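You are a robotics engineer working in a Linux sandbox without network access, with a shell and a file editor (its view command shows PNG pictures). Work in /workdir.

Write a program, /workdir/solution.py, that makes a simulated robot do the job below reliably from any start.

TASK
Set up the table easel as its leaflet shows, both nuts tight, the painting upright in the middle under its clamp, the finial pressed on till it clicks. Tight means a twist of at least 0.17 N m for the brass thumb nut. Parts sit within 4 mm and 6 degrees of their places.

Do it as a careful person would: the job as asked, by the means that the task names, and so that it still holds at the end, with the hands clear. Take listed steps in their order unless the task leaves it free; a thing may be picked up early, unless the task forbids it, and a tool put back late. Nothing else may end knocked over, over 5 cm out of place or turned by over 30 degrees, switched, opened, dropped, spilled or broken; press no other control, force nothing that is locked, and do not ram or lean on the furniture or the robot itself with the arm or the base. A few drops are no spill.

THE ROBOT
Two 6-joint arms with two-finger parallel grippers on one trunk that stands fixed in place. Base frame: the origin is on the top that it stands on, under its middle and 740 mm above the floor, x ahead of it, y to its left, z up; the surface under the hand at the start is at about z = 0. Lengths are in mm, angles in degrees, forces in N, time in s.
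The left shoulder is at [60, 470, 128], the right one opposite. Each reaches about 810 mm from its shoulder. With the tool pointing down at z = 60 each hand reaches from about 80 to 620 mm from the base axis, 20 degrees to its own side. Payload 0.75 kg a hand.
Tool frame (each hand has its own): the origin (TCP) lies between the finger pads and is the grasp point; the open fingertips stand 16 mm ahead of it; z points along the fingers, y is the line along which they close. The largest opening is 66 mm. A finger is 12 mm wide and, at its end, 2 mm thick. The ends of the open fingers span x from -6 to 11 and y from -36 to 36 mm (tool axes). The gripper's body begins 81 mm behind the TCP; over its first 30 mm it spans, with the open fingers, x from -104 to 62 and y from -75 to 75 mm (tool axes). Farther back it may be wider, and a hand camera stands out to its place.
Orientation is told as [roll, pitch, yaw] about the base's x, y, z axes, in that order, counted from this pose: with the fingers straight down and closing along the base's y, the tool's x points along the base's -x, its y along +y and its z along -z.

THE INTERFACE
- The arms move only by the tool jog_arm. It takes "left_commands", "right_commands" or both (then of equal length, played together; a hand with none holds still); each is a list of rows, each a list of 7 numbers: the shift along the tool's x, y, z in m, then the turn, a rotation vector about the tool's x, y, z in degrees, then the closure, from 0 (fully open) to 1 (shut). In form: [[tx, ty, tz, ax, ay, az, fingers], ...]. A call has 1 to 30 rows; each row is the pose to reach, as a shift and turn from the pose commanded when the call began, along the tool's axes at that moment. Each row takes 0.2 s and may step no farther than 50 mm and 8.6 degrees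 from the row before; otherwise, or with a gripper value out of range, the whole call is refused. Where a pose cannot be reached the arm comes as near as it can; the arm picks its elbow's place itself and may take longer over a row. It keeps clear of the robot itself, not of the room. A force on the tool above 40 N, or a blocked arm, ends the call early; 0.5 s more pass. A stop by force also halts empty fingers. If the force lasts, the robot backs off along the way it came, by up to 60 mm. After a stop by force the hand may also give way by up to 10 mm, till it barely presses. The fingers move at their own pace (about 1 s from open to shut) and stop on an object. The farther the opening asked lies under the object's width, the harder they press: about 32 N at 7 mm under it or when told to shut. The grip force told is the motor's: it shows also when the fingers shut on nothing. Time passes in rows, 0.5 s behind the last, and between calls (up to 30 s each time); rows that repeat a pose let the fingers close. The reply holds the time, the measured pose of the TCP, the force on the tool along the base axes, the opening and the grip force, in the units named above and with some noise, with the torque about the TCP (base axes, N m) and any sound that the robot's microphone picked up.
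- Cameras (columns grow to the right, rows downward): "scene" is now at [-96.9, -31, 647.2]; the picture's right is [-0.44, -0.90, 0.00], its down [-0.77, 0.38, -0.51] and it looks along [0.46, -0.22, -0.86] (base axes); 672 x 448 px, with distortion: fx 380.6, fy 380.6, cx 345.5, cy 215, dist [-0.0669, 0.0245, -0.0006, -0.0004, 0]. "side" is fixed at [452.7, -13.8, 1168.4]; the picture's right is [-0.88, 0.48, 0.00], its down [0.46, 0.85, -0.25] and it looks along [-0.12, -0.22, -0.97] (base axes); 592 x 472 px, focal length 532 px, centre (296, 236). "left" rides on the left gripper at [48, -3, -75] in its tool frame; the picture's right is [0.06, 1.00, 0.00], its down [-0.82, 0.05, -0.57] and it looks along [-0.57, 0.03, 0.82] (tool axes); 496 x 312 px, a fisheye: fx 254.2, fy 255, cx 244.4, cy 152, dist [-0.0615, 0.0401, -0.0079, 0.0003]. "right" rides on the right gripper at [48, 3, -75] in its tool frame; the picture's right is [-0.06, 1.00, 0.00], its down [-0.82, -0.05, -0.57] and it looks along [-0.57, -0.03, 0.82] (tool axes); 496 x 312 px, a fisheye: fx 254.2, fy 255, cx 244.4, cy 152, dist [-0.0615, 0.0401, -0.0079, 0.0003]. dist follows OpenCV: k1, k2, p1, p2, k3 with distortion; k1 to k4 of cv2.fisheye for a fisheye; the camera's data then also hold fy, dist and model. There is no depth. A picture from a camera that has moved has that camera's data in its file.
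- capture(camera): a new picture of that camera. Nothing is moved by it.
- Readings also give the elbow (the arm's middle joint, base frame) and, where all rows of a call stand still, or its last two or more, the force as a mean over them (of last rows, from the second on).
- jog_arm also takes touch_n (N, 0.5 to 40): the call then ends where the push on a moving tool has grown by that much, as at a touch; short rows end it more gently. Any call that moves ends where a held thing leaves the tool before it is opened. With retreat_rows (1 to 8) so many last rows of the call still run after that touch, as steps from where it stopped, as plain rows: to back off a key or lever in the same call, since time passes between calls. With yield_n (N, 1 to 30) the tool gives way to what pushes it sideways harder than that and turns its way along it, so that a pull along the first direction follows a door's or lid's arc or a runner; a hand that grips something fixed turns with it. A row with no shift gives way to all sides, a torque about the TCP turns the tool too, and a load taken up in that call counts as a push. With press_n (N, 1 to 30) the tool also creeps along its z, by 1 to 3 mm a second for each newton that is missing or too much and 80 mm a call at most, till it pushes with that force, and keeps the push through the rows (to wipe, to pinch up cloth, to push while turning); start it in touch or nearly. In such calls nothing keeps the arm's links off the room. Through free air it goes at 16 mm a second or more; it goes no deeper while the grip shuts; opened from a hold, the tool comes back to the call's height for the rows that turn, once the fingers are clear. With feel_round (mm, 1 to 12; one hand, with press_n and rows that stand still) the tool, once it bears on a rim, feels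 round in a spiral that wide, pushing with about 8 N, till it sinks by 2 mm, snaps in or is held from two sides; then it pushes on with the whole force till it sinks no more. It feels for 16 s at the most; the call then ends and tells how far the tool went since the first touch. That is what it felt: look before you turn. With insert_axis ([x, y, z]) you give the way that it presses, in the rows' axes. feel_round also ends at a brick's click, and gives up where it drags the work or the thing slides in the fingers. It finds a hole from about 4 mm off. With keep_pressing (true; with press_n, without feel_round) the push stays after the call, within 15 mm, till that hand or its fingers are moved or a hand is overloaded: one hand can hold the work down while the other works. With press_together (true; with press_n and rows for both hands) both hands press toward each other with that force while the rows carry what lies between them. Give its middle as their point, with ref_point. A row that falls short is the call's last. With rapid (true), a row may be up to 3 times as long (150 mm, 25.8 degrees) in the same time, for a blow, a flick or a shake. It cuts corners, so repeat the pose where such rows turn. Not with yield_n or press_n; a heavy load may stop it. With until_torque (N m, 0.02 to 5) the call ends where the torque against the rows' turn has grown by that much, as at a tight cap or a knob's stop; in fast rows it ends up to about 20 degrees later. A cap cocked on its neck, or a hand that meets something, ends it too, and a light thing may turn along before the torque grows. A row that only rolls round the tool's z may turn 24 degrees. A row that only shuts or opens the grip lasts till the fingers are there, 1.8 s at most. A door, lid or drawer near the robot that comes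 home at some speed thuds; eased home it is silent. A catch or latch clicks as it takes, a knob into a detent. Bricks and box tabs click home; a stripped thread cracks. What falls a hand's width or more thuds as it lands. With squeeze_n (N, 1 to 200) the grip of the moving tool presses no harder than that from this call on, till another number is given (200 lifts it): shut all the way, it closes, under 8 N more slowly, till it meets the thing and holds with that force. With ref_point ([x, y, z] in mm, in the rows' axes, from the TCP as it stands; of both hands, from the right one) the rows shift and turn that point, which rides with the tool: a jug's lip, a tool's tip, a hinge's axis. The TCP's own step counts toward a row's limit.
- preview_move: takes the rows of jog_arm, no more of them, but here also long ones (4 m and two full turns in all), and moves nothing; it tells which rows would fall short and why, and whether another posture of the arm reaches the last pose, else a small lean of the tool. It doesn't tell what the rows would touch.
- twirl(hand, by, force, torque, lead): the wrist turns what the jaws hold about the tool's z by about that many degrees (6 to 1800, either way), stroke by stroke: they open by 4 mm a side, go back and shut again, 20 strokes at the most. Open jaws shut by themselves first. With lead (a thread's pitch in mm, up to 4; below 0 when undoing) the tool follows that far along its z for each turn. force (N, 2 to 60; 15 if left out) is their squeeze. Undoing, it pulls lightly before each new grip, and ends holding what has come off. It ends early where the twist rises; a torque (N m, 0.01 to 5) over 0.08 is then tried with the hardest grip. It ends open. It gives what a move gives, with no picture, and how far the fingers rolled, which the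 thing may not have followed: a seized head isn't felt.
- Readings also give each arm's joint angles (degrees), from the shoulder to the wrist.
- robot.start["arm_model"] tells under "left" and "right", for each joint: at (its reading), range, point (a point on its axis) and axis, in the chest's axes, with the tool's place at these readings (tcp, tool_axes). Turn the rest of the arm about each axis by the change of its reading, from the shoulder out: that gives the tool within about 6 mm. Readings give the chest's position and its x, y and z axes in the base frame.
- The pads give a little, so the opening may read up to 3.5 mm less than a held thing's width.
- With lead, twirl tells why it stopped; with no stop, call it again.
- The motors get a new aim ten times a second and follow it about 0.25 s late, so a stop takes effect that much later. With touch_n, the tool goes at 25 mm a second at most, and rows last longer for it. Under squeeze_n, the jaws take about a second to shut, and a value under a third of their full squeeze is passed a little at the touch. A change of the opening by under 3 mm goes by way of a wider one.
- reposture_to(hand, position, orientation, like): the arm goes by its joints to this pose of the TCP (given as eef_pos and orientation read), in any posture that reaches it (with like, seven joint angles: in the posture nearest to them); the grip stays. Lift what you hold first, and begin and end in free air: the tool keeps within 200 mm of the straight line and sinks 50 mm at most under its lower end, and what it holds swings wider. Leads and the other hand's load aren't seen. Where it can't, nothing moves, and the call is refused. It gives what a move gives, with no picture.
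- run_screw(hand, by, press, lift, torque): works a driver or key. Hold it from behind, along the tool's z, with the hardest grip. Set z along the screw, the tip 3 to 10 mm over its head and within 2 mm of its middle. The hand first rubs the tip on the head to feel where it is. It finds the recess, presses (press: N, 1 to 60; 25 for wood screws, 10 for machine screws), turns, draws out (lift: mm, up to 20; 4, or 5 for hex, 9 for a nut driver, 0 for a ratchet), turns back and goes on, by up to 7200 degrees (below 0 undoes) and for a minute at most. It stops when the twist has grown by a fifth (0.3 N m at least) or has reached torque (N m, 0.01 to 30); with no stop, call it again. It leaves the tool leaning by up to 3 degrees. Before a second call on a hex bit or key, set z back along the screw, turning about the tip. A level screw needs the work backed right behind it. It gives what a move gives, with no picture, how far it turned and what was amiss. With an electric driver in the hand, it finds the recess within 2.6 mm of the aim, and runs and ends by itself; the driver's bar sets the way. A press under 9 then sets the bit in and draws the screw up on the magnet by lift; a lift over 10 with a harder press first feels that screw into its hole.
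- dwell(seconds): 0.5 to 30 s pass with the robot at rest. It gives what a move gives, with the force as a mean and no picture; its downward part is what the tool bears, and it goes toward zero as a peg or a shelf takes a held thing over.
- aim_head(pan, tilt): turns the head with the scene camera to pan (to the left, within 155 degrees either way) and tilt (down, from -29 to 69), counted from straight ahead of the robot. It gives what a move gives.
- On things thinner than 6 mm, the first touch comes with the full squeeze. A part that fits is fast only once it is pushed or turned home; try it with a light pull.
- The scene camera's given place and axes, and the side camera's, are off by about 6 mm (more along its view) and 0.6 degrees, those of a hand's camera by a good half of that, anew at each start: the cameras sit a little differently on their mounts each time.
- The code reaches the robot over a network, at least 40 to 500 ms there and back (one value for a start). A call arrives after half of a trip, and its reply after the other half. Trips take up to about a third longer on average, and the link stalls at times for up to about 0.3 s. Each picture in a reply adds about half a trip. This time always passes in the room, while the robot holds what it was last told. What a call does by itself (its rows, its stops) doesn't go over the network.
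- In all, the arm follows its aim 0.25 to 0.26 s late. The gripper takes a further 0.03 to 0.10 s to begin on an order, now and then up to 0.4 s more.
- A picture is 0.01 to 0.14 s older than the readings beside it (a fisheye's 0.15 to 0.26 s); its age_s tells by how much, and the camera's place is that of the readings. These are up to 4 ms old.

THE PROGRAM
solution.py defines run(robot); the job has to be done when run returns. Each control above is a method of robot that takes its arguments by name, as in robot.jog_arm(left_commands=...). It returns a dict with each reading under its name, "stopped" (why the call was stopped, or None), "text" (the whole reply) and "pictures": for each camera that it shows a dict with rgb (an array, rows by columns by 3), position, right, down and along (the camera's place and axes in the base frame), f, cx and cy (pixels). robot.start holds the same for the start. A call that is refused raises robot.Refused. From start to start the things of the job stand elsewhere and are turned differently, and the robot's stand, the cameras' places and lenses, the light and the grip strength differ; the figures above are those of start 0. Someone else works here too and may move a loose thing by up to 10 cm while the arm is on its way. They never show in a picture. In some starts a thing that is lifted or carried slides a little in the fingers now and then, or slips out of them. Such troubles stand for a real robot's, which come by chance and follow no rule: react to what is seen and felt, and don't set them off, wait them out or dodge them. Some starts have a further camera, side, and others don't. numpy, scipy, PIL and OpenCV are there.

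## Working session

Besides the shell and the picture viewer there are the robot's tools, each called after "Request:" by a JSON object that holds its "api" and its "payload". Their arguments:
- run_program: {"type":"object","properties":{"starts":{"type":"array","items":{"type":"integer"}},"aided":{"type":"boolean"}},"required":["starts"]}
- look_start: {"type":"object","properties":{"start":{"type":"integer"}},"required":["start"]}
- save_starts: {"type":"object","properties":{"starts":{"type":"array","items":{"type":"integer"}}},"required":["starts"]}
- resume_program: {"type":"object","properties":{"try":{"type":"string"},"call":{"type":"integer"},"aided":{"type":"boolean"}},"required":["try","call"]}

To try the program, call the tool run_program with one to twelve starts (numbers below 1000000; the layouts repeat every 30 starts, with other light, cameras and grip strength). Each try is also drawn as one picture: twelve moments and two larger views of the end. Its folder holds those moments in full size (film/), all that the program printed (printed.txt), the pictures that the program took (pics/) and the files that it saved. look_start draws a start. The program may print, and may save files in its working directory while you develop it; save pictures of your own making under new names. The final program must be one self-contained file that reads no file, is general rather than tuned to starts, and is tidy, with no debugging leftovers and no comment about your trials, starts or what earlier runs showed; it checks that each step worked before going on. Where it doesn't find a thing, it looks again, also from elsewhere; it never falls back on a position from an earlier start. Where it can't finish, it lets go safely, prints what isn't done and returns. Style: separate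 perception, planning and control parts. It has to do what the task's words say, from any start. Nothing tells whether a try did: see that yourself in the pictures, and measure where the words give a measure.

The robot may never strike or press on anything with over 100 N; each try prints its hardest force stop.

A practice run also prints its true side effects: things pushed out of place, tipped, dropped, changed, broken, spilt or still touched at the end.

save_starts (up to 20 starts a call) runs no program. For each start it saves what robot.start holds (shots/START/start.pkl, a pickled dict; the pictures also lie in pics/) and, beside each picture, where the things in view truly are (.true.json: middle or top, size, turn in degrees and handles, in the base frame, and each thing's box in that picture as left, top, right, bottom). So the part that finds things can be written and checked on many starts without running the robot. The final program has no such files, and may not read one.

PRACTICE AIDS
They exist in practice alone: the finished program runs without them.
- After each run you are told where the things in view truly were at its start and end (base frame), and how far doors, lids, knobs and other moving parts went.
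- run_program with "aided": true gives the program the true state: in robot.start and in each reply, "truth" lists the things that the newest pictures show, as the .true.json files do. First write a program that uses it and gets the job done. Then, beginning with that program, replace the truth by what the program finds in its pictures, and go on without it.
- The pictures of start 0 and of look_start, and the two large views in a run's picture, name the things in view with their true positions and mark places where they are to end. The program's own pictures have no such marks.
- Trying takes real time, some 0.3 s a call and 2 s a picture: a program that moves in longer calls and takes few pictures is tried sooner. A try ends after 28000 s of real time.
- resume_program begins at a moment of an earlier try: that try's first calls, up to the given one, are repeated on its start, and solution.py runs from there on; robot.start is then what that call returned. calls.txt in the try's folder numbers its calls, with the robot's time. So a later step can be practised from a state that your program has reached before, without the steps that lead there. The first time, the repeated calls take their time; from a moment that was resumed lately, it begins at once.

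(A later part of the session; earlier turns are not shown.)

```bash
cd /workdir && wc -l src/*.py && cat src/p00_head.py src/p10_geometry.py src/p15_robot.py
```

```text
     9 src/p00_head.py
   312 src/p10_geometry.py
   118 src/p15_robot.py
   124 src/p20_parts.py
   272 src/p30_vision.py
   166 src/p32_find.py
    64 src/p35_calib.py
    91 src/p37_room.py
   283 src/p40_plan.py
   176 src/p50_arm.py
   412 src/p60_job.py
  2027 total
import collections
import functools
import itertools

import cv2
import numpy as np
from scipy.optimize import least_squares
from scipy.spatial import ConvexHull
from scipy.spatial.transform import Rotation
# ----------------------------------------------------------------------------
# Geometry: poses, solids and shapes (mm, degrees, 4 x 4 matrices)
# ----------------------------------------------------------------------------
X, Y, Z = np.eye(3)


def turn(vector):
    """Rotation matrix of a rotation vector."""
    return cv2.Rodrigues(np.radians(np.asarray(vector, float)))[0]


def turn_vector(matrix):
    sine = np.array([matrix[2, 1] - matrix[1, 2], matrix[0, 2] - matrix[2, 0], matrix[1, 0] - matrix[0, 1]]) / 2
    cosine = (matrix[0, 0] + matrix[1, 1] + matrix[2, 2] - 1) / 2
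    if cosine < -0.99:
        return Rotation.from_matrix(matrix[:3, :3]).as_rotvec(degrees=True)
    return np.degrees(np.arctan2(np.linalg.norm(sine), cosine)) * unit(sine)


def pose(position=(0, 0, 0), rotation=None):
    result = np.eye(4)
    result[:3, 3] = position
    if rotation is not None:
        result[:3, :3] = rotation[:3, :3]
    return result


def shift(x=0.0, y=0.0, z=0.0):
    return pose((x, y, z))


def spin(axis, angle):
    return pose(rotation=turn(axis * angle))


def inverse(frame):
    return pose(-frame[:3, :3].T @ frame[:3, 3], frame[:3, :3].T)


def apply(frame, points):
    return np.asarray(points, float) @ frame[:3, :3].T + frame[:3, 3]


def from_twist(twist):
    return pose(twist[:3], turn(twist[3:]))


def to_twist(frame):
    return np.r_[frame[:3, 3], turn_vector(frame)]


def difference(frame, other):
    """The shift and turn that take other to frame, along the axes that both are told in."""
    return np.r_[frame[:3, 3] - other[:3, 3], turn_vector(frame[:3, :3] @ other[:3, :3].T)]


def moved(frame, offset):
    """The frame shifted along the axes that it is told in."""
    return pose(frame[:3, 3] + offset, frame)


def blend(start, end, share):
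    swing = turn_vector(start[:3, :3].T @ end[:3, :3])
    return pose(start[:3, 3] + share * (end[:3, 3] - start[:3, 3]), start[:3, :3] @ turn(share * swing))


def lying(x, y, yaw, z=0.0):
    return pose((x, y, z), turn(Z * yaw))


def yaw_of(frame):
    return np.degrees(np.arctan2(frame[1, 0], frame[0, 0]))


def angle_between(a, b):
    return np.degrees(np.arctan2(np.linalg.norm(np.cross(a, b)), np.dot(a, b)))


def wrapped(angle, period=360.0):
    return (angle + period / 2) % period - period / 2


def unit(vectors):
    return vectors / np.maximum(np.linalg.norm(vectors, axis=-1, keepdims=True), 1e-12)


class Convex:
    """A convex solid: its planes, and points along its creases with the two faces that meet there."""

    SPACING = 2.0

    def __init__(self, normals, offsets, creases, frame, rings=()):
        frame = np.eye(4) if frame is None else frame
        rotation = frame[:3, :3]
        self.frame = frame
        self.normals = np.asarray(normals, float) @ rotation.T
        self.offsets = np.asarray(offsets, float) + self.normals @ frame[:3, 3]
        self.points = apply(frame, creases[0])
        self.tangents, self.face_a, self.face_b = (part @ rotation.T for part in creases[1:])
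        self.rings = np.array(rings, float)
        self.bounds = np.array([creases[0].min(axis=0), creases[0].max(axis=0)])

    def distance(self, points):
        """Signed distance, exact before the faces and a lower bound elsewhere."""
        return (points @ self.normals.T - self.offsets).max(axis=-1)

    def span(self, origins, directions):
        """Where rays enter and leave the solid."""
        rate = directions @ self.normals.T
        rate[np.abs(rate) < 1e-9] = 1e-9
        reach = (self.offsets - origins @ self.normals.T) / rate
        return np.where(rate < 0, reach, -np.inf).max(axis=1), np.where(rate > 0, reach, np.inf).min(axis=1)

    def outline(self, eye):
        """Points, tangents and normals where the sight from eye grazes a turned solid."""
        eye = apply(inverse(self.frame), eye)
        bearing, away = np.arctan2(eye[1], eye[0]), max(np.hypot(eye[0], eye[1]), 1e-6)
        radius, height, slope = self.rings.T
        cosine = (radius + slope * (eye[2] - height)) / away
        radius, height, slope, cosine = (part[np.abs(cosine) < 1] for part in (radius, height, slope, cosine))
        angle = np.r_[bearing + np.arccos(cosine), bearing - np.arccos(cosine)]
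        radius, height, slope = np.tile([radius, height, slope], 2)
        points = np.c_[radius * np.cos(angle), radius * np.sin(angle), height]
        normals = unit(np.c_[np.cos(angle), np.sin(angle), -slope])
        tangents = unit(np.cross(normals, points - eye))
        rotation = self.frame[:3, :3]
        return apply(self.frame, points), tangents @ rotation.T, normals @ rotation.T


def spread(length, spacing):
    """Evenly spaced shares of a length that keep off its ends."""
    count = int(np.clip(round(length / spacing), 2, 48))
    return (np.arange(count) + 0.7) / (count + 0.4)


def polyhedron(corners, frame=None):
    """The convex solid round some corners."""
    corners, creases = np.array(corners, float), []
    hull = ConvexHull(corners)
    for facet, neighbours in enumerate(hull.neighbors):
        for other in neighbours[neighbours > facet]:
            face_a, face_b = hull.equations[[facet, other], :3]
            if face_a @ face_b < 0.999:
                start, end = corners[np.intersect1d(hull.simplices[facet], hull.simplices[other])]
                creases += [(start + share * (end - start), unit(end - start), face_a, face_b)
                            for share in spread(np.linalg.norm(end - start), Convex.SPACING)]
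    planes = np.unique(hull.equations.round(7), axis=0)
    return Convex(planes[:, :3], -planes[:, 3], np.array(creases).transpose(1, 0, 2), frame)


def block(xs, ys, zs, frame=None):
    return polyhedron(list(itertools.product(xs, ys, zs)), frame)


def bevelled(width, depth, height, bevel):
    """An upright bar with a bevel round its top."""
    return polyhedron([(i * (width / 2 - less), j * (depth / 2 - less), z) for i in (-1, 1) for j in (-1, 1)
                       for less, z in ((0, 0), (0, height - bevel), (bevel, height))])


def bar(width, depth, zs, x=0.0, y=0.0, frame=None):
    return block((x - width / 2, x + width / 2), (y - depth / 2, y + depth / 2), zs, frame)


def turned(profile, frame=None, sides=16):
    """A convex solid of revolution about z, from its (radius, height) profile, bottom to top."""
    profile = np.array(profile, float)
    around = np.arange(sides) * 2 * np.pi / sides
    normals, offsets, rings, creases = [Z, -Z], [profile[-1, 1], -profile[0, 1]], [], []
    for (r0, z0), (r1, z1) in zip(profile, profile[1:]):
        slope = (r1 - r0) / (z1 - z0)
        side = unit(np.c_[np.cos(around), np.sin(around), np.full(sides, -slope)])
        normals.extend(side)
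        offsets.extend([(0.99 * r0 - slope * z0) / np.hypot(1, slope)] * sides)
        for share in spread(np.hypot(r1 - r0, z1 - z0), Convex.SPACING):
            rings.append((r0 + share * (r1 - r0), z0 + share * (z1 - z0), slope))
    runs = unit(np.r_[[(1, 0)], np.diff(profile, axis=0), [(-1, 0)]])
    for (radius, height), *pair in zip(profile, runs, runs[1:]):
        count = int(np.clip(2 * np.pi * radius / Convex.SPACING, 16, 48))
        for angle in np.arange(count) * 2 * np.pi / count:
            out = np.array([np.cos(angle), np.sin(angle), 0])
            creases.append((radius * out + height * Z, np.cross(Z, out), *(up * out - wide * Z for wide, up in pair)))
    return Convex(normals, offsets, np.array(creases).transpose(1, 0, 2), frame, rings)


def rod(diameter, zs, x=0.0, y=0.0, frame=None):
    place = shift(x, y) if frame is None else frame @ shift(x, y)
    return turned([(diameter / 2, zs[0]), (diameter / 2, zs[1])], place)


class Bulk:
    """The room that something takes up, as boxes: their frames and half sizes."""

    FAR = 60.0

    def __init__(self, frames=np.zeros((0, 4, 4)), halves=np.zeros((0, 3))):
        self.frames, self.halves = frames, halves

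    @classmethod
    def of(cls, *limits):
        """Boxes from their (low, high) limits along x, y and z."""
        limits = np.array(limits, float)
        return cls(np.array([pose(middle) for middle in limits.mean(axis=2)]), np.ptp(limits, axis=2) / 2)

    @classmethod
    def joined(cls, bulks):
        bulks = [cls(), *bulks]
        return cls(np.concatenate([bulk.frames for bulk in bulks]), np.concatenate([bulk.halves for bulk in bulks]))

    def at(self, frame):
        return Bulk(frame @ self.frames, self.halves)

    def grown(self, margin):
        return Bulk(self.frames, self.halves + margin)

    def lowest(self):
        return (self.frames[:, 2, 3] - (np.abs(self.frames[:, 2, :3]) * self.halves).sum(axis=1)).min(initial=np.inf)

    def gap(self, other):
        """A lower bound of the distance to the other boxes, from their separating axes; FAR at the most."""
        between = other.frames[None, :, :3, 3] - self.frames[:, None, :3, 3]
        radii = np.linalg.norm(self.halves, axis=1)[:, None] + np.linalg.norm(other.halves, axis=1)
        mine, theirs = np.nonzero(np.linalg.norm(between, axis=2) < radii + self.FAR)
        a, b = self.frames[mine, :3, :3], other.frames[theirs, :3, :3]
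        rows_a, rows_b = np.swapaxes(a, 1, 2), np.swapaxes(b, 1, 2)
        crossed = unit(np.cross(rows_a[:, :, None], rows_b[:, None]).reshape(-1, 9, 3))
        axes = np.concatenate([rows_a, rows_b, crossed], axis=1)
        gaps = (np.abs(axes @ between[mine, theirs, :, None]) - np.abs(axes @ a) @ self.halves[mine, :, None]
                - np.abs(axes @ b) @ other.halves[theirs, :, None])
        gaps[np.linalg.norm(axes, axis=2) < 0.5] = -np.inf
        return gaps.max(axis=(1, 2), initial=-np.inf).min(initial=self.FAR)


class Shape:
    """A rigid part: convex solids with convex holes cut out of them."""

    def __init__(self, solids, holes=()):
        self.solids, self.holes = list(solids), list(holes)
        pieces = self.solids + self.holes
        points, tangents, face_a, face_b = (np.concatenate([getattr(piece, name) for piece in pieces])
                                            for name in ("points", "tangents", "face_a", "face_b"))
        corners = [unit(i * face_a + j * face_b) for i, j in itertools.product((1, -1), repeat=2)]
        filled = np.array([self.contains(points + 0.4 * corner) for corner in corners])
        is_crease = filled.sum(axis=0) % 2 == 1
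        outward = unit(sum(np.where(inside[:, None], -corner, corner) for inside, corner in zip(filled, corners)))
        self.points, self.tangents, self.outward = (part[is_crease] for part in (points, tangents, outward))
        self.faces = np.array([face_a, face_b])[:, is_crease]
        hull = np.concatenate([solid.points for solid in self.solids])
        self.low, self.high = hull.min(axis=0), hull.max(axis=0)
        self.centre = (self.low + self.high) / 2
        self.radius = np.linalg.norm(self.high - self.low) / 2
        self.bulk = Bulk(np.array([solid.frame @ pose(solid.bounds.mean(axis=0)) for solid in self.solids]),
                         np.array([np.ptp(solid.bounds, axis=0) / 2 for solid in self.solids]))

    def distance(self, points):
        return np.min([solid.distance(points) for solid in self.solids], axis=0)

    def contains(self, points):
        inside = self.distance(points) < 0
        for hole in self.holes:
            inside &= hole.distance(points) > 0
        return inside

    def edges(self, eye):
        """Sharp creases and outlines as they may show from eye: points, tangents, outward directions."""
        is_sharp = (self.faces[0] * self.faces[1]).sum(axis=1) < 0.5
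        is_outline = (self.faces * (eye - self.points)).sum(axis=2).prod(axis=0) < 0
        parts = [tuple(part[is_sharp | is_outline] for part in (self.points, self.tangents, self.outward))]
        for solid in self.solids:
            if len(solid.rings):
                points, tangents, normals = solid.outline(eye)
                free = ~self.contains(points + 0.3 * normals)
                parts.append((points[free], tangents[free], normals[free]))
        return tuple(np.concatenate(part) for part in zip(*parts))

    def hides(self, points, eye):
        """Whether the shape lies between the points and the eye."""
        directions = eye - points
        length = np.linalg.norm(directions, axis=1)
        directions = directions / length[:, None]
        hidden = np.zeros(len(points), bool)
        near = np.linalg.norm(np.cross(self.centre - points, directions), axis=1) < self.radius
        if not near.any():
            return hidden
        points, directions, length = points[near], directions[near], length[near]
        gaps = [hole.span(points, directions) for hole in self.holes]
        for solid in self.solids:
            enter, leave = solid.span(points, directions)
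            enter, leave = np.maximum(enter, 0), np.minimum(leave, length)
            through = leave - enter
            for gap_in, gap_out in gaps:
                through = through - np.maximum(np.minimum(leave, gap_out) - np.maximum(enter, gap_in), 0)
            hidden[near] |= through > 0.05
        return hidden


class Wires:
    """Straight edges that are known to show, such as those of the fingers in the hand's own camera."""

    def __init__(self, segments):
        points, tangents = [], []
        for start, end in np.array(segments, float):
            shares = spread(np.linalg.norm(end - start), 1.0)
            points.append(start + shares[:, None] * (end - start))
            tangents.append(np.tile(unit(end - start), (len(shares), 1)))
        self.points, self.tangents = np.concatenate(points), np.concatenate(tangents)

    def edges(self, eye):
        return self.points, self.tangents, 0 * self.points

    def hides(self, points, eye):
        return np.zeros(len(points), bool)
# ----------------------------------------------------------------------------
# The robot's build: kinematics, bulk and hand cameras
# ----------------------------------------------------------------------------
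SIDES = ("right", "left")
SHOULDER = {"right": np.array([60.0, -470.0, 128.0]), "left": np.array([60.0, 470.0, 128.0])}
JOINT_SIGNS = {"right": np.ones(6), "left": np.array([-1.0, 1, 1, -1, 1, -1])}
ELBOW_BEND, UPPER_ARM, FOREARM, HAND = 59.55, 300.0, 300.0, 199.7
JOINT_RANGES = np.array([[-120, 120], [-45, 67], [20, 165], [-140, 140], [12, 123], [-171, 171]], float)
POINTING_DOWN = spin(Y, 180)
FULL_OPENING = 66.0
PINCH = np.array([2.5, 0.0, 10.0])
"""The point between the fingers, a little behind their tips, that is put on a part's grasp point."""


def link_frames(side, joints):
    """Frames of the waist, upper arm, elbow, forearm, wrist and tool."""
    waist = pose(SHOULDER[side]) @ spin(Z, joints[0])
    upper = waist @ spin(Y, joints[1])
    elbow = upper @ shift(ELBOW_BEND, 0, UPPER_ARM) @ spin(Y, joints[2] - 90)
    fore = elbow @ spin(X, joints[3])
    wrist = fore @ shift(FOREARM) @ spin(Y, joints[4])
    return waist, upper, elbow, fore, wrist, wrist @ spin(X, joints[5]) @ shift(HAND) @ spin(Y, 90)


def tool_at(side, joints):
    return link_frames(side, joints)[-1]


def joint_rates(side, joints):
    """How the tool shifts and turns (base axes) for a degree of each joint."""
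    frames = link_frames(side, joints)
    axes = np.array([frame[:3, column] for frame, column in zip(frames, (2, 1, 1, 0, 1, 2))])
    levers = np.array([frames[-1][:3, 3] - frame[:3, 3] for frame in frames])
    return np.r_[np.radians(np.cross(axes, levers)).T, axes.T]


def joints_for(side, tool):
    """The elbow-up joint angles that put the tool there, or None beyond the arm's length."""
    wrist = tool[:3, 3] - HAND * tool[:3, 2] - SHOULDER[side]
    reach, upper = np.linalg.norm(wrist), np.hypot(ELBOW_BEND, UPPER_ARM)
    if not 60 < reach < upper + FOREARM - 0.1:
        return None
    bend = np.arctan2(ELBOW_BEND, UPPER_ARM)
    at_shoulder = np.arccos((upper ** 2 + reach ** 2 - FOREARM ** 2) / (2 * upper * reach))
    at_elbow = np.arccos((upper ** 2 + FOREARM ** 2 - reach ** 2) / (2 * upper * FOREARM))
    arm = np.degrees([np.arctan2(wrist[1], wrist[0]), np.arccos(wrist[2] / reach) - at_shoulder - bend,
                      np.pi - at_elbow + bend])
    rest = (turn(Z * arm[0]) @ turn(Y * (arm[1] + arm[2] - 90))).T @ tool[:3, :3] @ turn(Y * -90)
    hand = [np.arctan2(rest[1, 0], -rest[2, 0]), np.arccos(np.clip(rest[0, 0], -1, 1)),
            np.arctan2(rest[0, 1], rest[0, 2])]
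    return np.r_[arm, np.degrees(hand)]


def sag_and_friction(side, joints):
    """By how much each joint hangs off its aim, and how far it trails a moving aim."""
    waist, _, elbow, _, wrist, tool = link_frames(side, joints)
    levers = apply(inverse(waist), [elbow[:3, 3], wrist[:3, 3], apply(tool, -110 * Z)])[:, 0]
    load = levers @ (0.75, 0.35, 1.0) / 580
    return np.array([0, 1.15 * load, 0.35, 0, 0, 0]), np.array([0.15, 0.95 * abs(load), 0.4, 0.16, 0.22, 0.2])


def octagon(width, zs):
    strip = Bulk.of([(-width / 2, width / 2), (-0.21 * width, 0.21 * width), zs])
    return Bulk.joined(strip.at(spin(Z, yaw)) for yaw in (0, 45, 90, 135))


SHOULDER_BULK = Bulk.of([(-28, 28), (-48, 48), (-58, 26)])
UPPER_ARM_BULK = Bulk.of([(-18, 18), (-20, 20), (70, 318)], [(10, 95), (-48, 48), (270, 328)])
FOREARM_BULK = Bulk.of([(0, 200), (-45, 45), (-32, 32)], [(200, 325), (-48, 48), (-35, 35)])
WRIST_BULK = Bulk.of([(-25, 75), (-42, 42), (-45, 45)])
PEDESTAL_BULK = Bulk.joined([octagon(194, (-128, -118)), octagon(136, (-128, -56)), Bulk.of([(-190, 0), (-50, 50), (-128, -70)])])
HAND_BULK = Bulk.of([(-32, 32), (-75, 75), (-111, -69)], [(-40, 30), (-32, 32), (-170, -111)],
                    [(-106, -32), (-25, 25), (-142, -88)], [(20, 64), (-13, 13), (-96, -67)])
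FINGER_SLICES = np.array([[(-4, 10), (0, 5), (8, 17)], [(-8, 13), (0.5, 10), (-3, 8)], [(-13, 16), (1.5, 16), (-16, -3)],
                          [(-19, 20), (3, 24), (-32, -16)], [(-26, 27), (4, 42), (-69, -32)]], float)
FINGER_BULKS = [Bulk.of(*(FINGER_SLICES * np.array([1, sign, 1])[:, None])) for sign in (1, -1)]
GUARD_BALLS = np.array([(x, sign * y, z, radius) for sign in (1, -1)
                        for x, y, z, radius in ((-25, 48, -135, 66), (-6, 37, -51, 32), (2, 38, 4, 14))], float)


def guard_gap(side, tool):
    """At the most, how far the hand is from the zone round its pedestal that the robot itself keeps it out of."""
    centres = apply(tool, GUARD_BALLS[:, :3])
    beside = np.linalg.norm(centres[:, :2] - SHOULDER[side][:2], axis=1) - 99
    return np.min(np.hypot(np.maximum(beside, 0), np.maximum(centres[:, 2] - 79, 0)) - GUARD_BALLS[:, 3])


def fingers_bulk(opening):
    return Bulk.joined(bulk.at(shift(y=sign * opening / 2)) for bulk, sign in zip(FINGER_BULKS, (1, -1)))


def arm_bulks(side, joints, load):
    """The bulks of the shoulder, upper arm, forearm and hand; load rides along, and is told in the tool's axes."""
    waist, upper, _, fore, wrist, tool = link_frames(side, joints)
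    return (SHOULDER_BULK.at(waist), UPPER_ARM_BULK.at(upper), FOREARM_BULK.at(fore),
            Bulk.joined([WRIST_BULK.at(wrist), HAND_BULK.at(tool), load.at(tool)]))


def camera_mount(sign):
    axes = np.array([[0.06 * sign, 0.998, 0], [-0.817, 0.049 * sign, -0.575], [-0.574, 0.034 * sign, 0.818]])
    return pose((48, -3 * sign, -75), Rotation.from_matrix(axes.T).as_matrix())


NOMINAL_MOUNT = {"right": camera_mount(-1), "left": camera_mount(1)}
FINGER_LINES = np.array([[[8.52, 33.35, 17.51], [-1.18, 32.96, 16.44]], [[-3.0, 33.53, 16.44], [-24.69, 39.27, -47.38]],
                         [[6.24, 39.42, 18.35], [16.06, 58.2, -28.59]], [[4.78, 40.09, -26.55], [8.69, 40.96, -43.65]],
                         [[10.22, 40.52, -43.8], [18.56, 42.23, -52.8]], [[17.83, 41.6, -55.02], [6.51, 41.44, -55.13]]])
OPEN_FINGERS = Wires(np.r_[FINGER_LINES, FINGER_LINES * (1, -1, 1)])
FINGER_HULLS = ([(9.5, -0.5, 18.5), (-2, -0.5, 18), (9.5, 2, 18.5), (-2, 2, 18), (22, 4, -38), (22, 17, -25),
                 (22, 24, -38), (-25, 5.5, -52), (-25, 24, -52)],
                [(21, 3.5, -37), (27, 4.5, -45), (27, 5, -56), (21, 25, -37), (27, 25, -45), (27, 25, -56), (-25, 5.5, -52),
                 (-25, 25, -52), (22, 6, -82), (-22, 6, -82), (22, 40, -82), (-22, 40, -82)])
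FINGERS = [Shape([polyhedron(np.multiply(points, (1, sign, 1))) for points in FINGER_HULLS]) for sign in (1, -1)]


def finger_blockers(mount, opening):
    """The fingers as things that hide others, in the hand camera's axes."""
    return [(finger, inverse(mount) @ shift(y=sign * opening / 2)) for finger, sign in zip(FINGERS, (1, -1))]
```

```bash
cd /workdir && cat src/p20_parts.py src/p37_room.py
```

```text
# ----------------------------------------------------------------------------
# The kit: its parts, how they may be gripped, and the leaflet's steps
# A part's axes: origin in the middle of its foot, x to the right, y to the back, z up.
# ----------------------------------------------------------------------------
Grasp = collections.namedtuple("Grasp", "tool width cost")


def grasps(point, width, yaws, tilts, cost=0.0, pinch=PINCH):
    """Ways to pinch a part at a point: at yaw 0 the fingers close along its y; a tilt raises the hand's camera."""
    result = []
    for yaw, tilt in itertools.product(yaws, tilts):
        hand = spin(Z, yaw) @ POINTING_DOWN @ spin(Y, tilt) @ pose(-pinch)
        height = max(point[2], TIP_CLEARANCE - fingers_bulk(width).at(hand).lowest())
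        result.append(Grasp(shift(point[0], point[1], height) @ hand, width, cost + max(tilt / 35, -tilt / 18)))
    return result


class Kind:
    """A sort of part. Its symmetry is the turn about z that leaves it as it was, 0 for a round one."""

    def __init__(self, name, shape, colour, symmetry, ways=()):
        self.name, self.shape, self.symmetry = name, shape, symmetry
        self.colours = [colour] * len(shape.solids) if isinstance(colour, str) else colour
        self.turns = [spin(Z, yaw) for yaw in np.arange(0, 360, symmetry or 15)]
        self.grasps = [grasp for grasp in ways if HAND_BULK.at(grasp.tool).gap(shape.bulk) > 3]


TIP_CLEARANCE = 2.5
SLIGHT, ASKANCE = (0, 15, -15, 28, -28), (0, 14, 40, 58)
"""Tilts of the hand. Between the ones named askance, its camera looks along a tall part and can't see the foot."""
BEAM = shift(0, 22.5, 52) @ spin(X, -10)
POST_XS = (-50.0, 50.0)
RED_HOLE, BLUE_HOLE, RECESS = (68.0, -60.5), (96.0, -36.5), (-75.0, -52.5)

BASE = Kind("base", Shape(
    [bar(224, 165, (2, 22)), bar(150, 34, (-38, 0), frame=BEAM)],
    [*(bar(17, 17, (-24, 0), x, 0, BEAM) for x in POST_XS), rod(9, (6, 22), *RED_HOLE), rod(9, (6, 22), *BLUE_HOLE),
     rod(42, (12, 22), *RECESS)]), "light wood", 360)
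POST = Kind("post", Shape([bevelled(15.7, 15.7, 129, 1.3), turned([(2.9, 129), (2.9, 154), (2, 155)])]), "light wood", 90,
            grasps((0, 0, 108), 16, [0], ASKANCE))
COLLAR = Kind("collar", Shape([bar(25.8, 25.8, (0, 22))], [bar(17.3, 17.3, (0, 22))]), "dark wood", 90,
              grasps((0, 0, 13), 26, [0], SLIGHT + (-40,)))
LEDGE = Kind("ledge", Shape(
    [block((-80, 80), (-2.4, 25), (0, 16)), block((-80, 80), (-25, -2.4), (0, 10)), block((-80, 80), (-25, -20), (10, 16))],
    [*(bar(18, 17.2, (0, 16), x, 11) for x in POST_XS), bar(23.6, 13.2, (5, 16), 0, 11)]), "light wood", 360,
             grasps((0, 0, 9), 50, [0, 180], SLIGHT))
RAIL = Kind("head rail", Shape([bar(136, 26.6, (0, 14))], [*(rod(7.2, (0, 14), x) for x in POST_XS), bar(23.6, 13.2, (0, 14))]),
            "light wood", 180, grasps((0, 0, 9), 26.6, [0], SLIGHT))
NUT = Kind("nut", Shape([rod(23.4, (3, 14)), rod(12, (0, 3))], [rod(6.3, (0, 14))]), "brass", 0,
           grasps((0, 0, 10), 23.5, [0], SLIGHT + (40, -40), pinch=PINCH * Z))
MAST = Kind("mast", Shape([bevelled(22, 12, 190, 2.3), turned([(3.5, 190), (3.5, 199), (2.5, 200)])]), "dark wood", 180,
            grasps((0, 0, 140), 22, [90], ASKANCE) + grasps((0, 0, 140), 12, [0], ASKANCE, cost=0.5))
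PAINTING = Kind("painting", Shape([bar(130, 14, (0, 150))]), "painted", 360,
                [grasp for x, yaw in ((-46, 0), (46, 180)) for grasp in grasps((x, 0, 134), 14, [yaw], (0, 8, -12))
                 + grasps((-x, 0, 134), 14, [yaw], (54, 66))])
CLAMP = Kind("clamp", Shape(
    [block((-20, 20), (-1.8, 24.5), (0, 20)), block((-20, 20), (-19.7, -1.8), (5.5, 20)),
     block((-20, 20), (-24.5, -19.7), (0, 20))], [bar(23.8, 13.7, (0, 20), 0, 11.5)]), "light wood", 360,
             grasps((0, 9, 14), 40, [90, 270], SLIGHT) + grasps((0, 0, 12), 49, [0, 180], SLIGHT, cost=1))
FINIAL = Kind("finial", Shape([turned([(10, 0), (11, 3), (11, 11), (9.6, 15.6), (6.4, 19.1), (2, 21)])]), "light wood", 0,
              grasps((0, 0, 9), 22, [0], SLIGHT))
DIPPER = Kind("dipper", Shape([turned([(19.3, 0), (20, 38)])], [rod(34, (4, 38))]), "green", 0,
              grasps((0, 0, 27), 40, [0], SLIGHT + (40, -40)))
BRUSH_SHAPE = Shape([turned([(4, 0), (3.95, 60), (3.6, 88), (3, 106)]), turned([(3, 106), (3.6, 113), (2.65, 121), (0.55, 128)])])
RED_BRUSH, BLUE_BRUSH = (Kind(colour + " brush", BRUSH_SHAPE, colour, 0, grasps((0, 0, 72), 7.6, [0], ASKANCE))
                         for colour in ("red", "blue"))
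RACK = Kind("rack", Shape([bar(60, 260, (0, 26))]), "white", 180)
STAND = Kind("stand", Shape([bar(90, 50, (0, 25))]), "white", 180)
LEAFLET = Kind("leaflet", Shape([bar(422, 3, (0, 301), frame=shift(z=2) @ spin(X, -30))]), "printed", 360)
CONTENTS = {RACK: [(kind, shift(0, y, 6)) for kind, y in ((RED_BRUSH, -105.7), (BLUE_BRUSH, -60.7), (POST, -10.7),
                                                          (POST, 44.3), (MAST, 99.3))],
            STAND: [(PAINTING, shift(z=8))]}
FULL_RACK = Kind("full rack", Shape([*RACK.shape.solids, bar(16, 16, (26, 135), 0, -10.7), bar(16, 16, (26, 135), 0, 44.3),
                                     bar(22, 12, (26, 196), 0, 99.3)]), ["white", "light wood", "light wood", "dark wood"], 360)
FULL_STAND = Kind("full stand", Shape([bar(130, 14, (8, 158)), *STAND.shape.solids]), ["painted", "white"], 360)
MISTAKABLE = {LEDGE: (0, 180), CLAMP: (0, 90, 180, 270)}
"""The turns in which a part looks much the same from afar."""

Step = collections.namedtuple("Step", "name kind place gates entry slide snug", defaults=(0.0, np.eye(4)))
"""A part's place in the base's axes, and its gates: the parts that guide it there, each with the point where its
close fit begins. Then two heights over that place: where it first comes level with the easel, and from where it may
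be left to slide down by itself. Last, how it is nudged as it is set down."""


def on_beam(name, kind, place, gates, *rest, **named):
    return Step(name, kind, BEAM @ shift(*place), [(guide, apply(BEAM, point)) for guide, point in gates], *rest, **named)


def on_base(name, kind, spot, floor):
    return Step(name, kind, shift(*spot, floor), [("base", np.array([*spot, 22.0]))], 22 - floor)


def on_table(kind):
    return Step(kind.name, kind, None, [], 0.0)


BASE_STEP = on_table(BASE)._replace(place=np.eye(4))
HANDS = list(zip(("left", "right"), POST_XS))
SHOULDERS, STUDS = ([(hand + " post", (x, 0, height)) for hand, x in HANDS] for height in (104, 130.5))
STEPS = [
    *(on_beam(hand + " post", POST, (x, 0, -24), [("base", (x, 0, 0))], 24) for hand, x in HANDS),
    *(on_beam(hand + " collar", COLLAR, (x, 0, 0), [gate], 131, 55) for (hand, x), gate in zip(HANDS, SHOULDERS)),
    on_beam("ledge", LEDGE, (0, -11, 22), SHOULDERS, 109, 45),
    on_beam("head rail", RAIL, (0, 0, 105), STUDS, 26),
    *(on_beam(hand + " nut", NUT, (x, 0, 119), [gate], 12) for (hand, x), gate in zip(HANDS, STUDS)),
    on_beam("mast", MAST, (0, 0, 27), [("head rail", (0, 0, 119)), ("ledge", (0, 0, 38))], 106),
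    on_beam("painting", PAINTING, (0, -21.5, 32), [("ledge", (0, -21.5, 38))], 6, snug=shift(y=2.5) @ spin(X, 2)),
    on_beam("clamp", CLAMP, (0, -11.5, 176.5), [("mast", (0, 0, 216))], 50.5, snug=shift(y=1.5)),
    on_beam("finial", FINIAL, (0, 0, 217), [("mast", (0, 0, 226.5))], 10),
    on_base("dipper", DIPPER, RECESS, 12),
    on_base("red brush", RED_BRUSH, RED_HOLE, 6),
    on_base("blue brush", BLUE_BRUSH, BLUE_HOLE, 6)]


class Thing:
    """A part in the room, where it was last seen. Once it is on the easel, step tells where it belongs."""

    def __init__(self, kind, frame, holder=None):
        self.kind, self.frame, self.holder, self.step = kind, frame, holder, None
        self.is_rough, self.failed_picks = True, []

    @property
    def bulk(self):
        return self.kind.shape.bulk.at(self.frame)
# ----------------------------------------------------------------------------
# Perception: what stands where
# ----------------------------------------------------------------------------
OTHER_KIT = Bulk.of([(150, 700), (290, 700), (0, 85)], [(350, 700), (245, 290), (0, 85)])
FIXTURES = Bulk.joined([Bulk.of([(720, 900), (-900, 900), (0, 1200)], [(-50, 50), (-50, 50), (0, 35)],
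                                [(-150, 26), (-40, 40), (0, 900)], [(-200, 20), (-130, 110), (560, 900)]),
                        OTHER_KIT, *(PEDESTAL_BULK.at(pose(shoulder)) for shoulder in SHOULDER.values())])
"""The back wall, the head with its pole and foot, the other kit's end of the table, and the arms' pedestals."""


class Room:
    """The fixtures, the things on the table, and by their names the parts of the easel as far as it is built."""

    FOUND = 1.25

    def __init__(self):
        self.fixtures, self.things, self.easel = FIXTURES, [], {}

    def others(self, *but):
        return [thing for thing in self.things if thing not in but]

    def of_kind(self, kind):
        return [thing for thing in self.things if thing.kind is kind]

    def missing(self):
        """The kinds of the kit's parts whose place isn't known, large ones first."""
        wanted = collections.Counter(step.kind for step in STEPS) - collections.Counter(thing.kind for thing in self.things)
        return sorted(wanted.elements(), key=lambda kind: -np.prod(kind.shape.high - kind.shape.low))

    def move(self, thing, frame):
        """Notes a thing's new frame; what stands in or on it goes along."""
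        for rider in self.things:
            if rider.holder is thing:
                rider.frame = frame @ inverse(thing.frame) @ rider.frame
        thing.frame = frame

    def note(self, finder, kind, frame, holder=None):
        thing = Thing(kind, frame, holder)
        self.things.append(thing)
        finder.add(thing)
        return thing

    def furnish(self, finder):
        """Finds the base, the rack, the painting on its stand and the leaflet; tells whether all are known now."""
        facing = [spin(Z, yaw) for yaw in range(-130, -49, 5)]
        for kind, looks, poses in ((BASE, BASE, upright_poses(BASE)), (RACK, FULL_RACK, upright_poses(FULL_RACK)),
                                   (STAND, FULL_STAND, facing), (LEAFLET, LEAFLET, facing)):
            found = Find(0.0, None) if self.of_kind(kind) else finder.find(looks, poses, TABLE + ((0, 100), (0, 0)))
            if found.merit > self.FOUND - 0.15:
                thing = self.note(finder, kind, found.frame)
                for part, place in CONTENTS.get(kind, ()):
                    self.note(finder, part, found.frame @ place, thing)
                if kind is BASE:
                    self.easel["base"], thing.step = thing, BASE_STEP
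        return all(self.of_kind(kind) for kind in (BASE, RACK, STAND, LEAFLET))

    def search(self, finder):
        """Notes the missing parts that show."""
        for kind in self.missing():
            found = finder.find(kind, upright_poses(kind))
            if found.merit > self.FOUND:
                self.note(finder, kind, found.frame)

    def confirm(self, finder, thing, is_near=False):
        """Measures a thing anew in a hand's view; tells whether it showed about where it was thought to be."""
        doubt = lying_doubt(thing.frame, *((2, 2) if is_near else (10, 7) if thing.is_rough else (5, 4)))
        yaws = MISTAKABLE.get(thing.kind, (0,)) if thing.is_rough else (0,)
        fit = max((locate(finder.view, thing.kind, thing.frame @ spin(Z, yaw), doubt, self.others(thing), 6) for yaw in yaws),
                  key=lambda fit: fit.evidence)
        colour = finder.colour_share(thing.kind, fit.frame, self.others(thing))
        if fit.count < 12 or fit.share < 0.66 - 0.36 * colour or colour < 0.2 and fit.count < 35:
            return False
        self.move(thing, fit.frame)
        thing.is_rough = False
        return True

    def refresh(self, finder):
        """Measures the things that a hand's view shows well and that were seen only from afar; forgets those that are gone."""
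        for thing in [thing for thing in self.things if thing.is_rough]:
            if finder.shown(thing.kind, thing.frame, self.others(thing))[1] > (0.8 if thing.kind.grasps else 0.25):
                if not self.confirm(finder, thing) and thing.kind.grasps and thing.holder is None:
                    self.things.remove(thing)

    def measure_base(self, view, doubt):
        """Finds the base anew in a picture, and with it all that stands on it; tells whether it showed."""
        base = self.easel["base"]
        fit = locate(view, BASE, lying(*base.frame[:2, 3], yaw_of(base.frame)), doubt, self.others(base))
        if fit.share < 0.55 or fit.count < 60:
            return False
        self.move(base, fit.frame)
        return True
```

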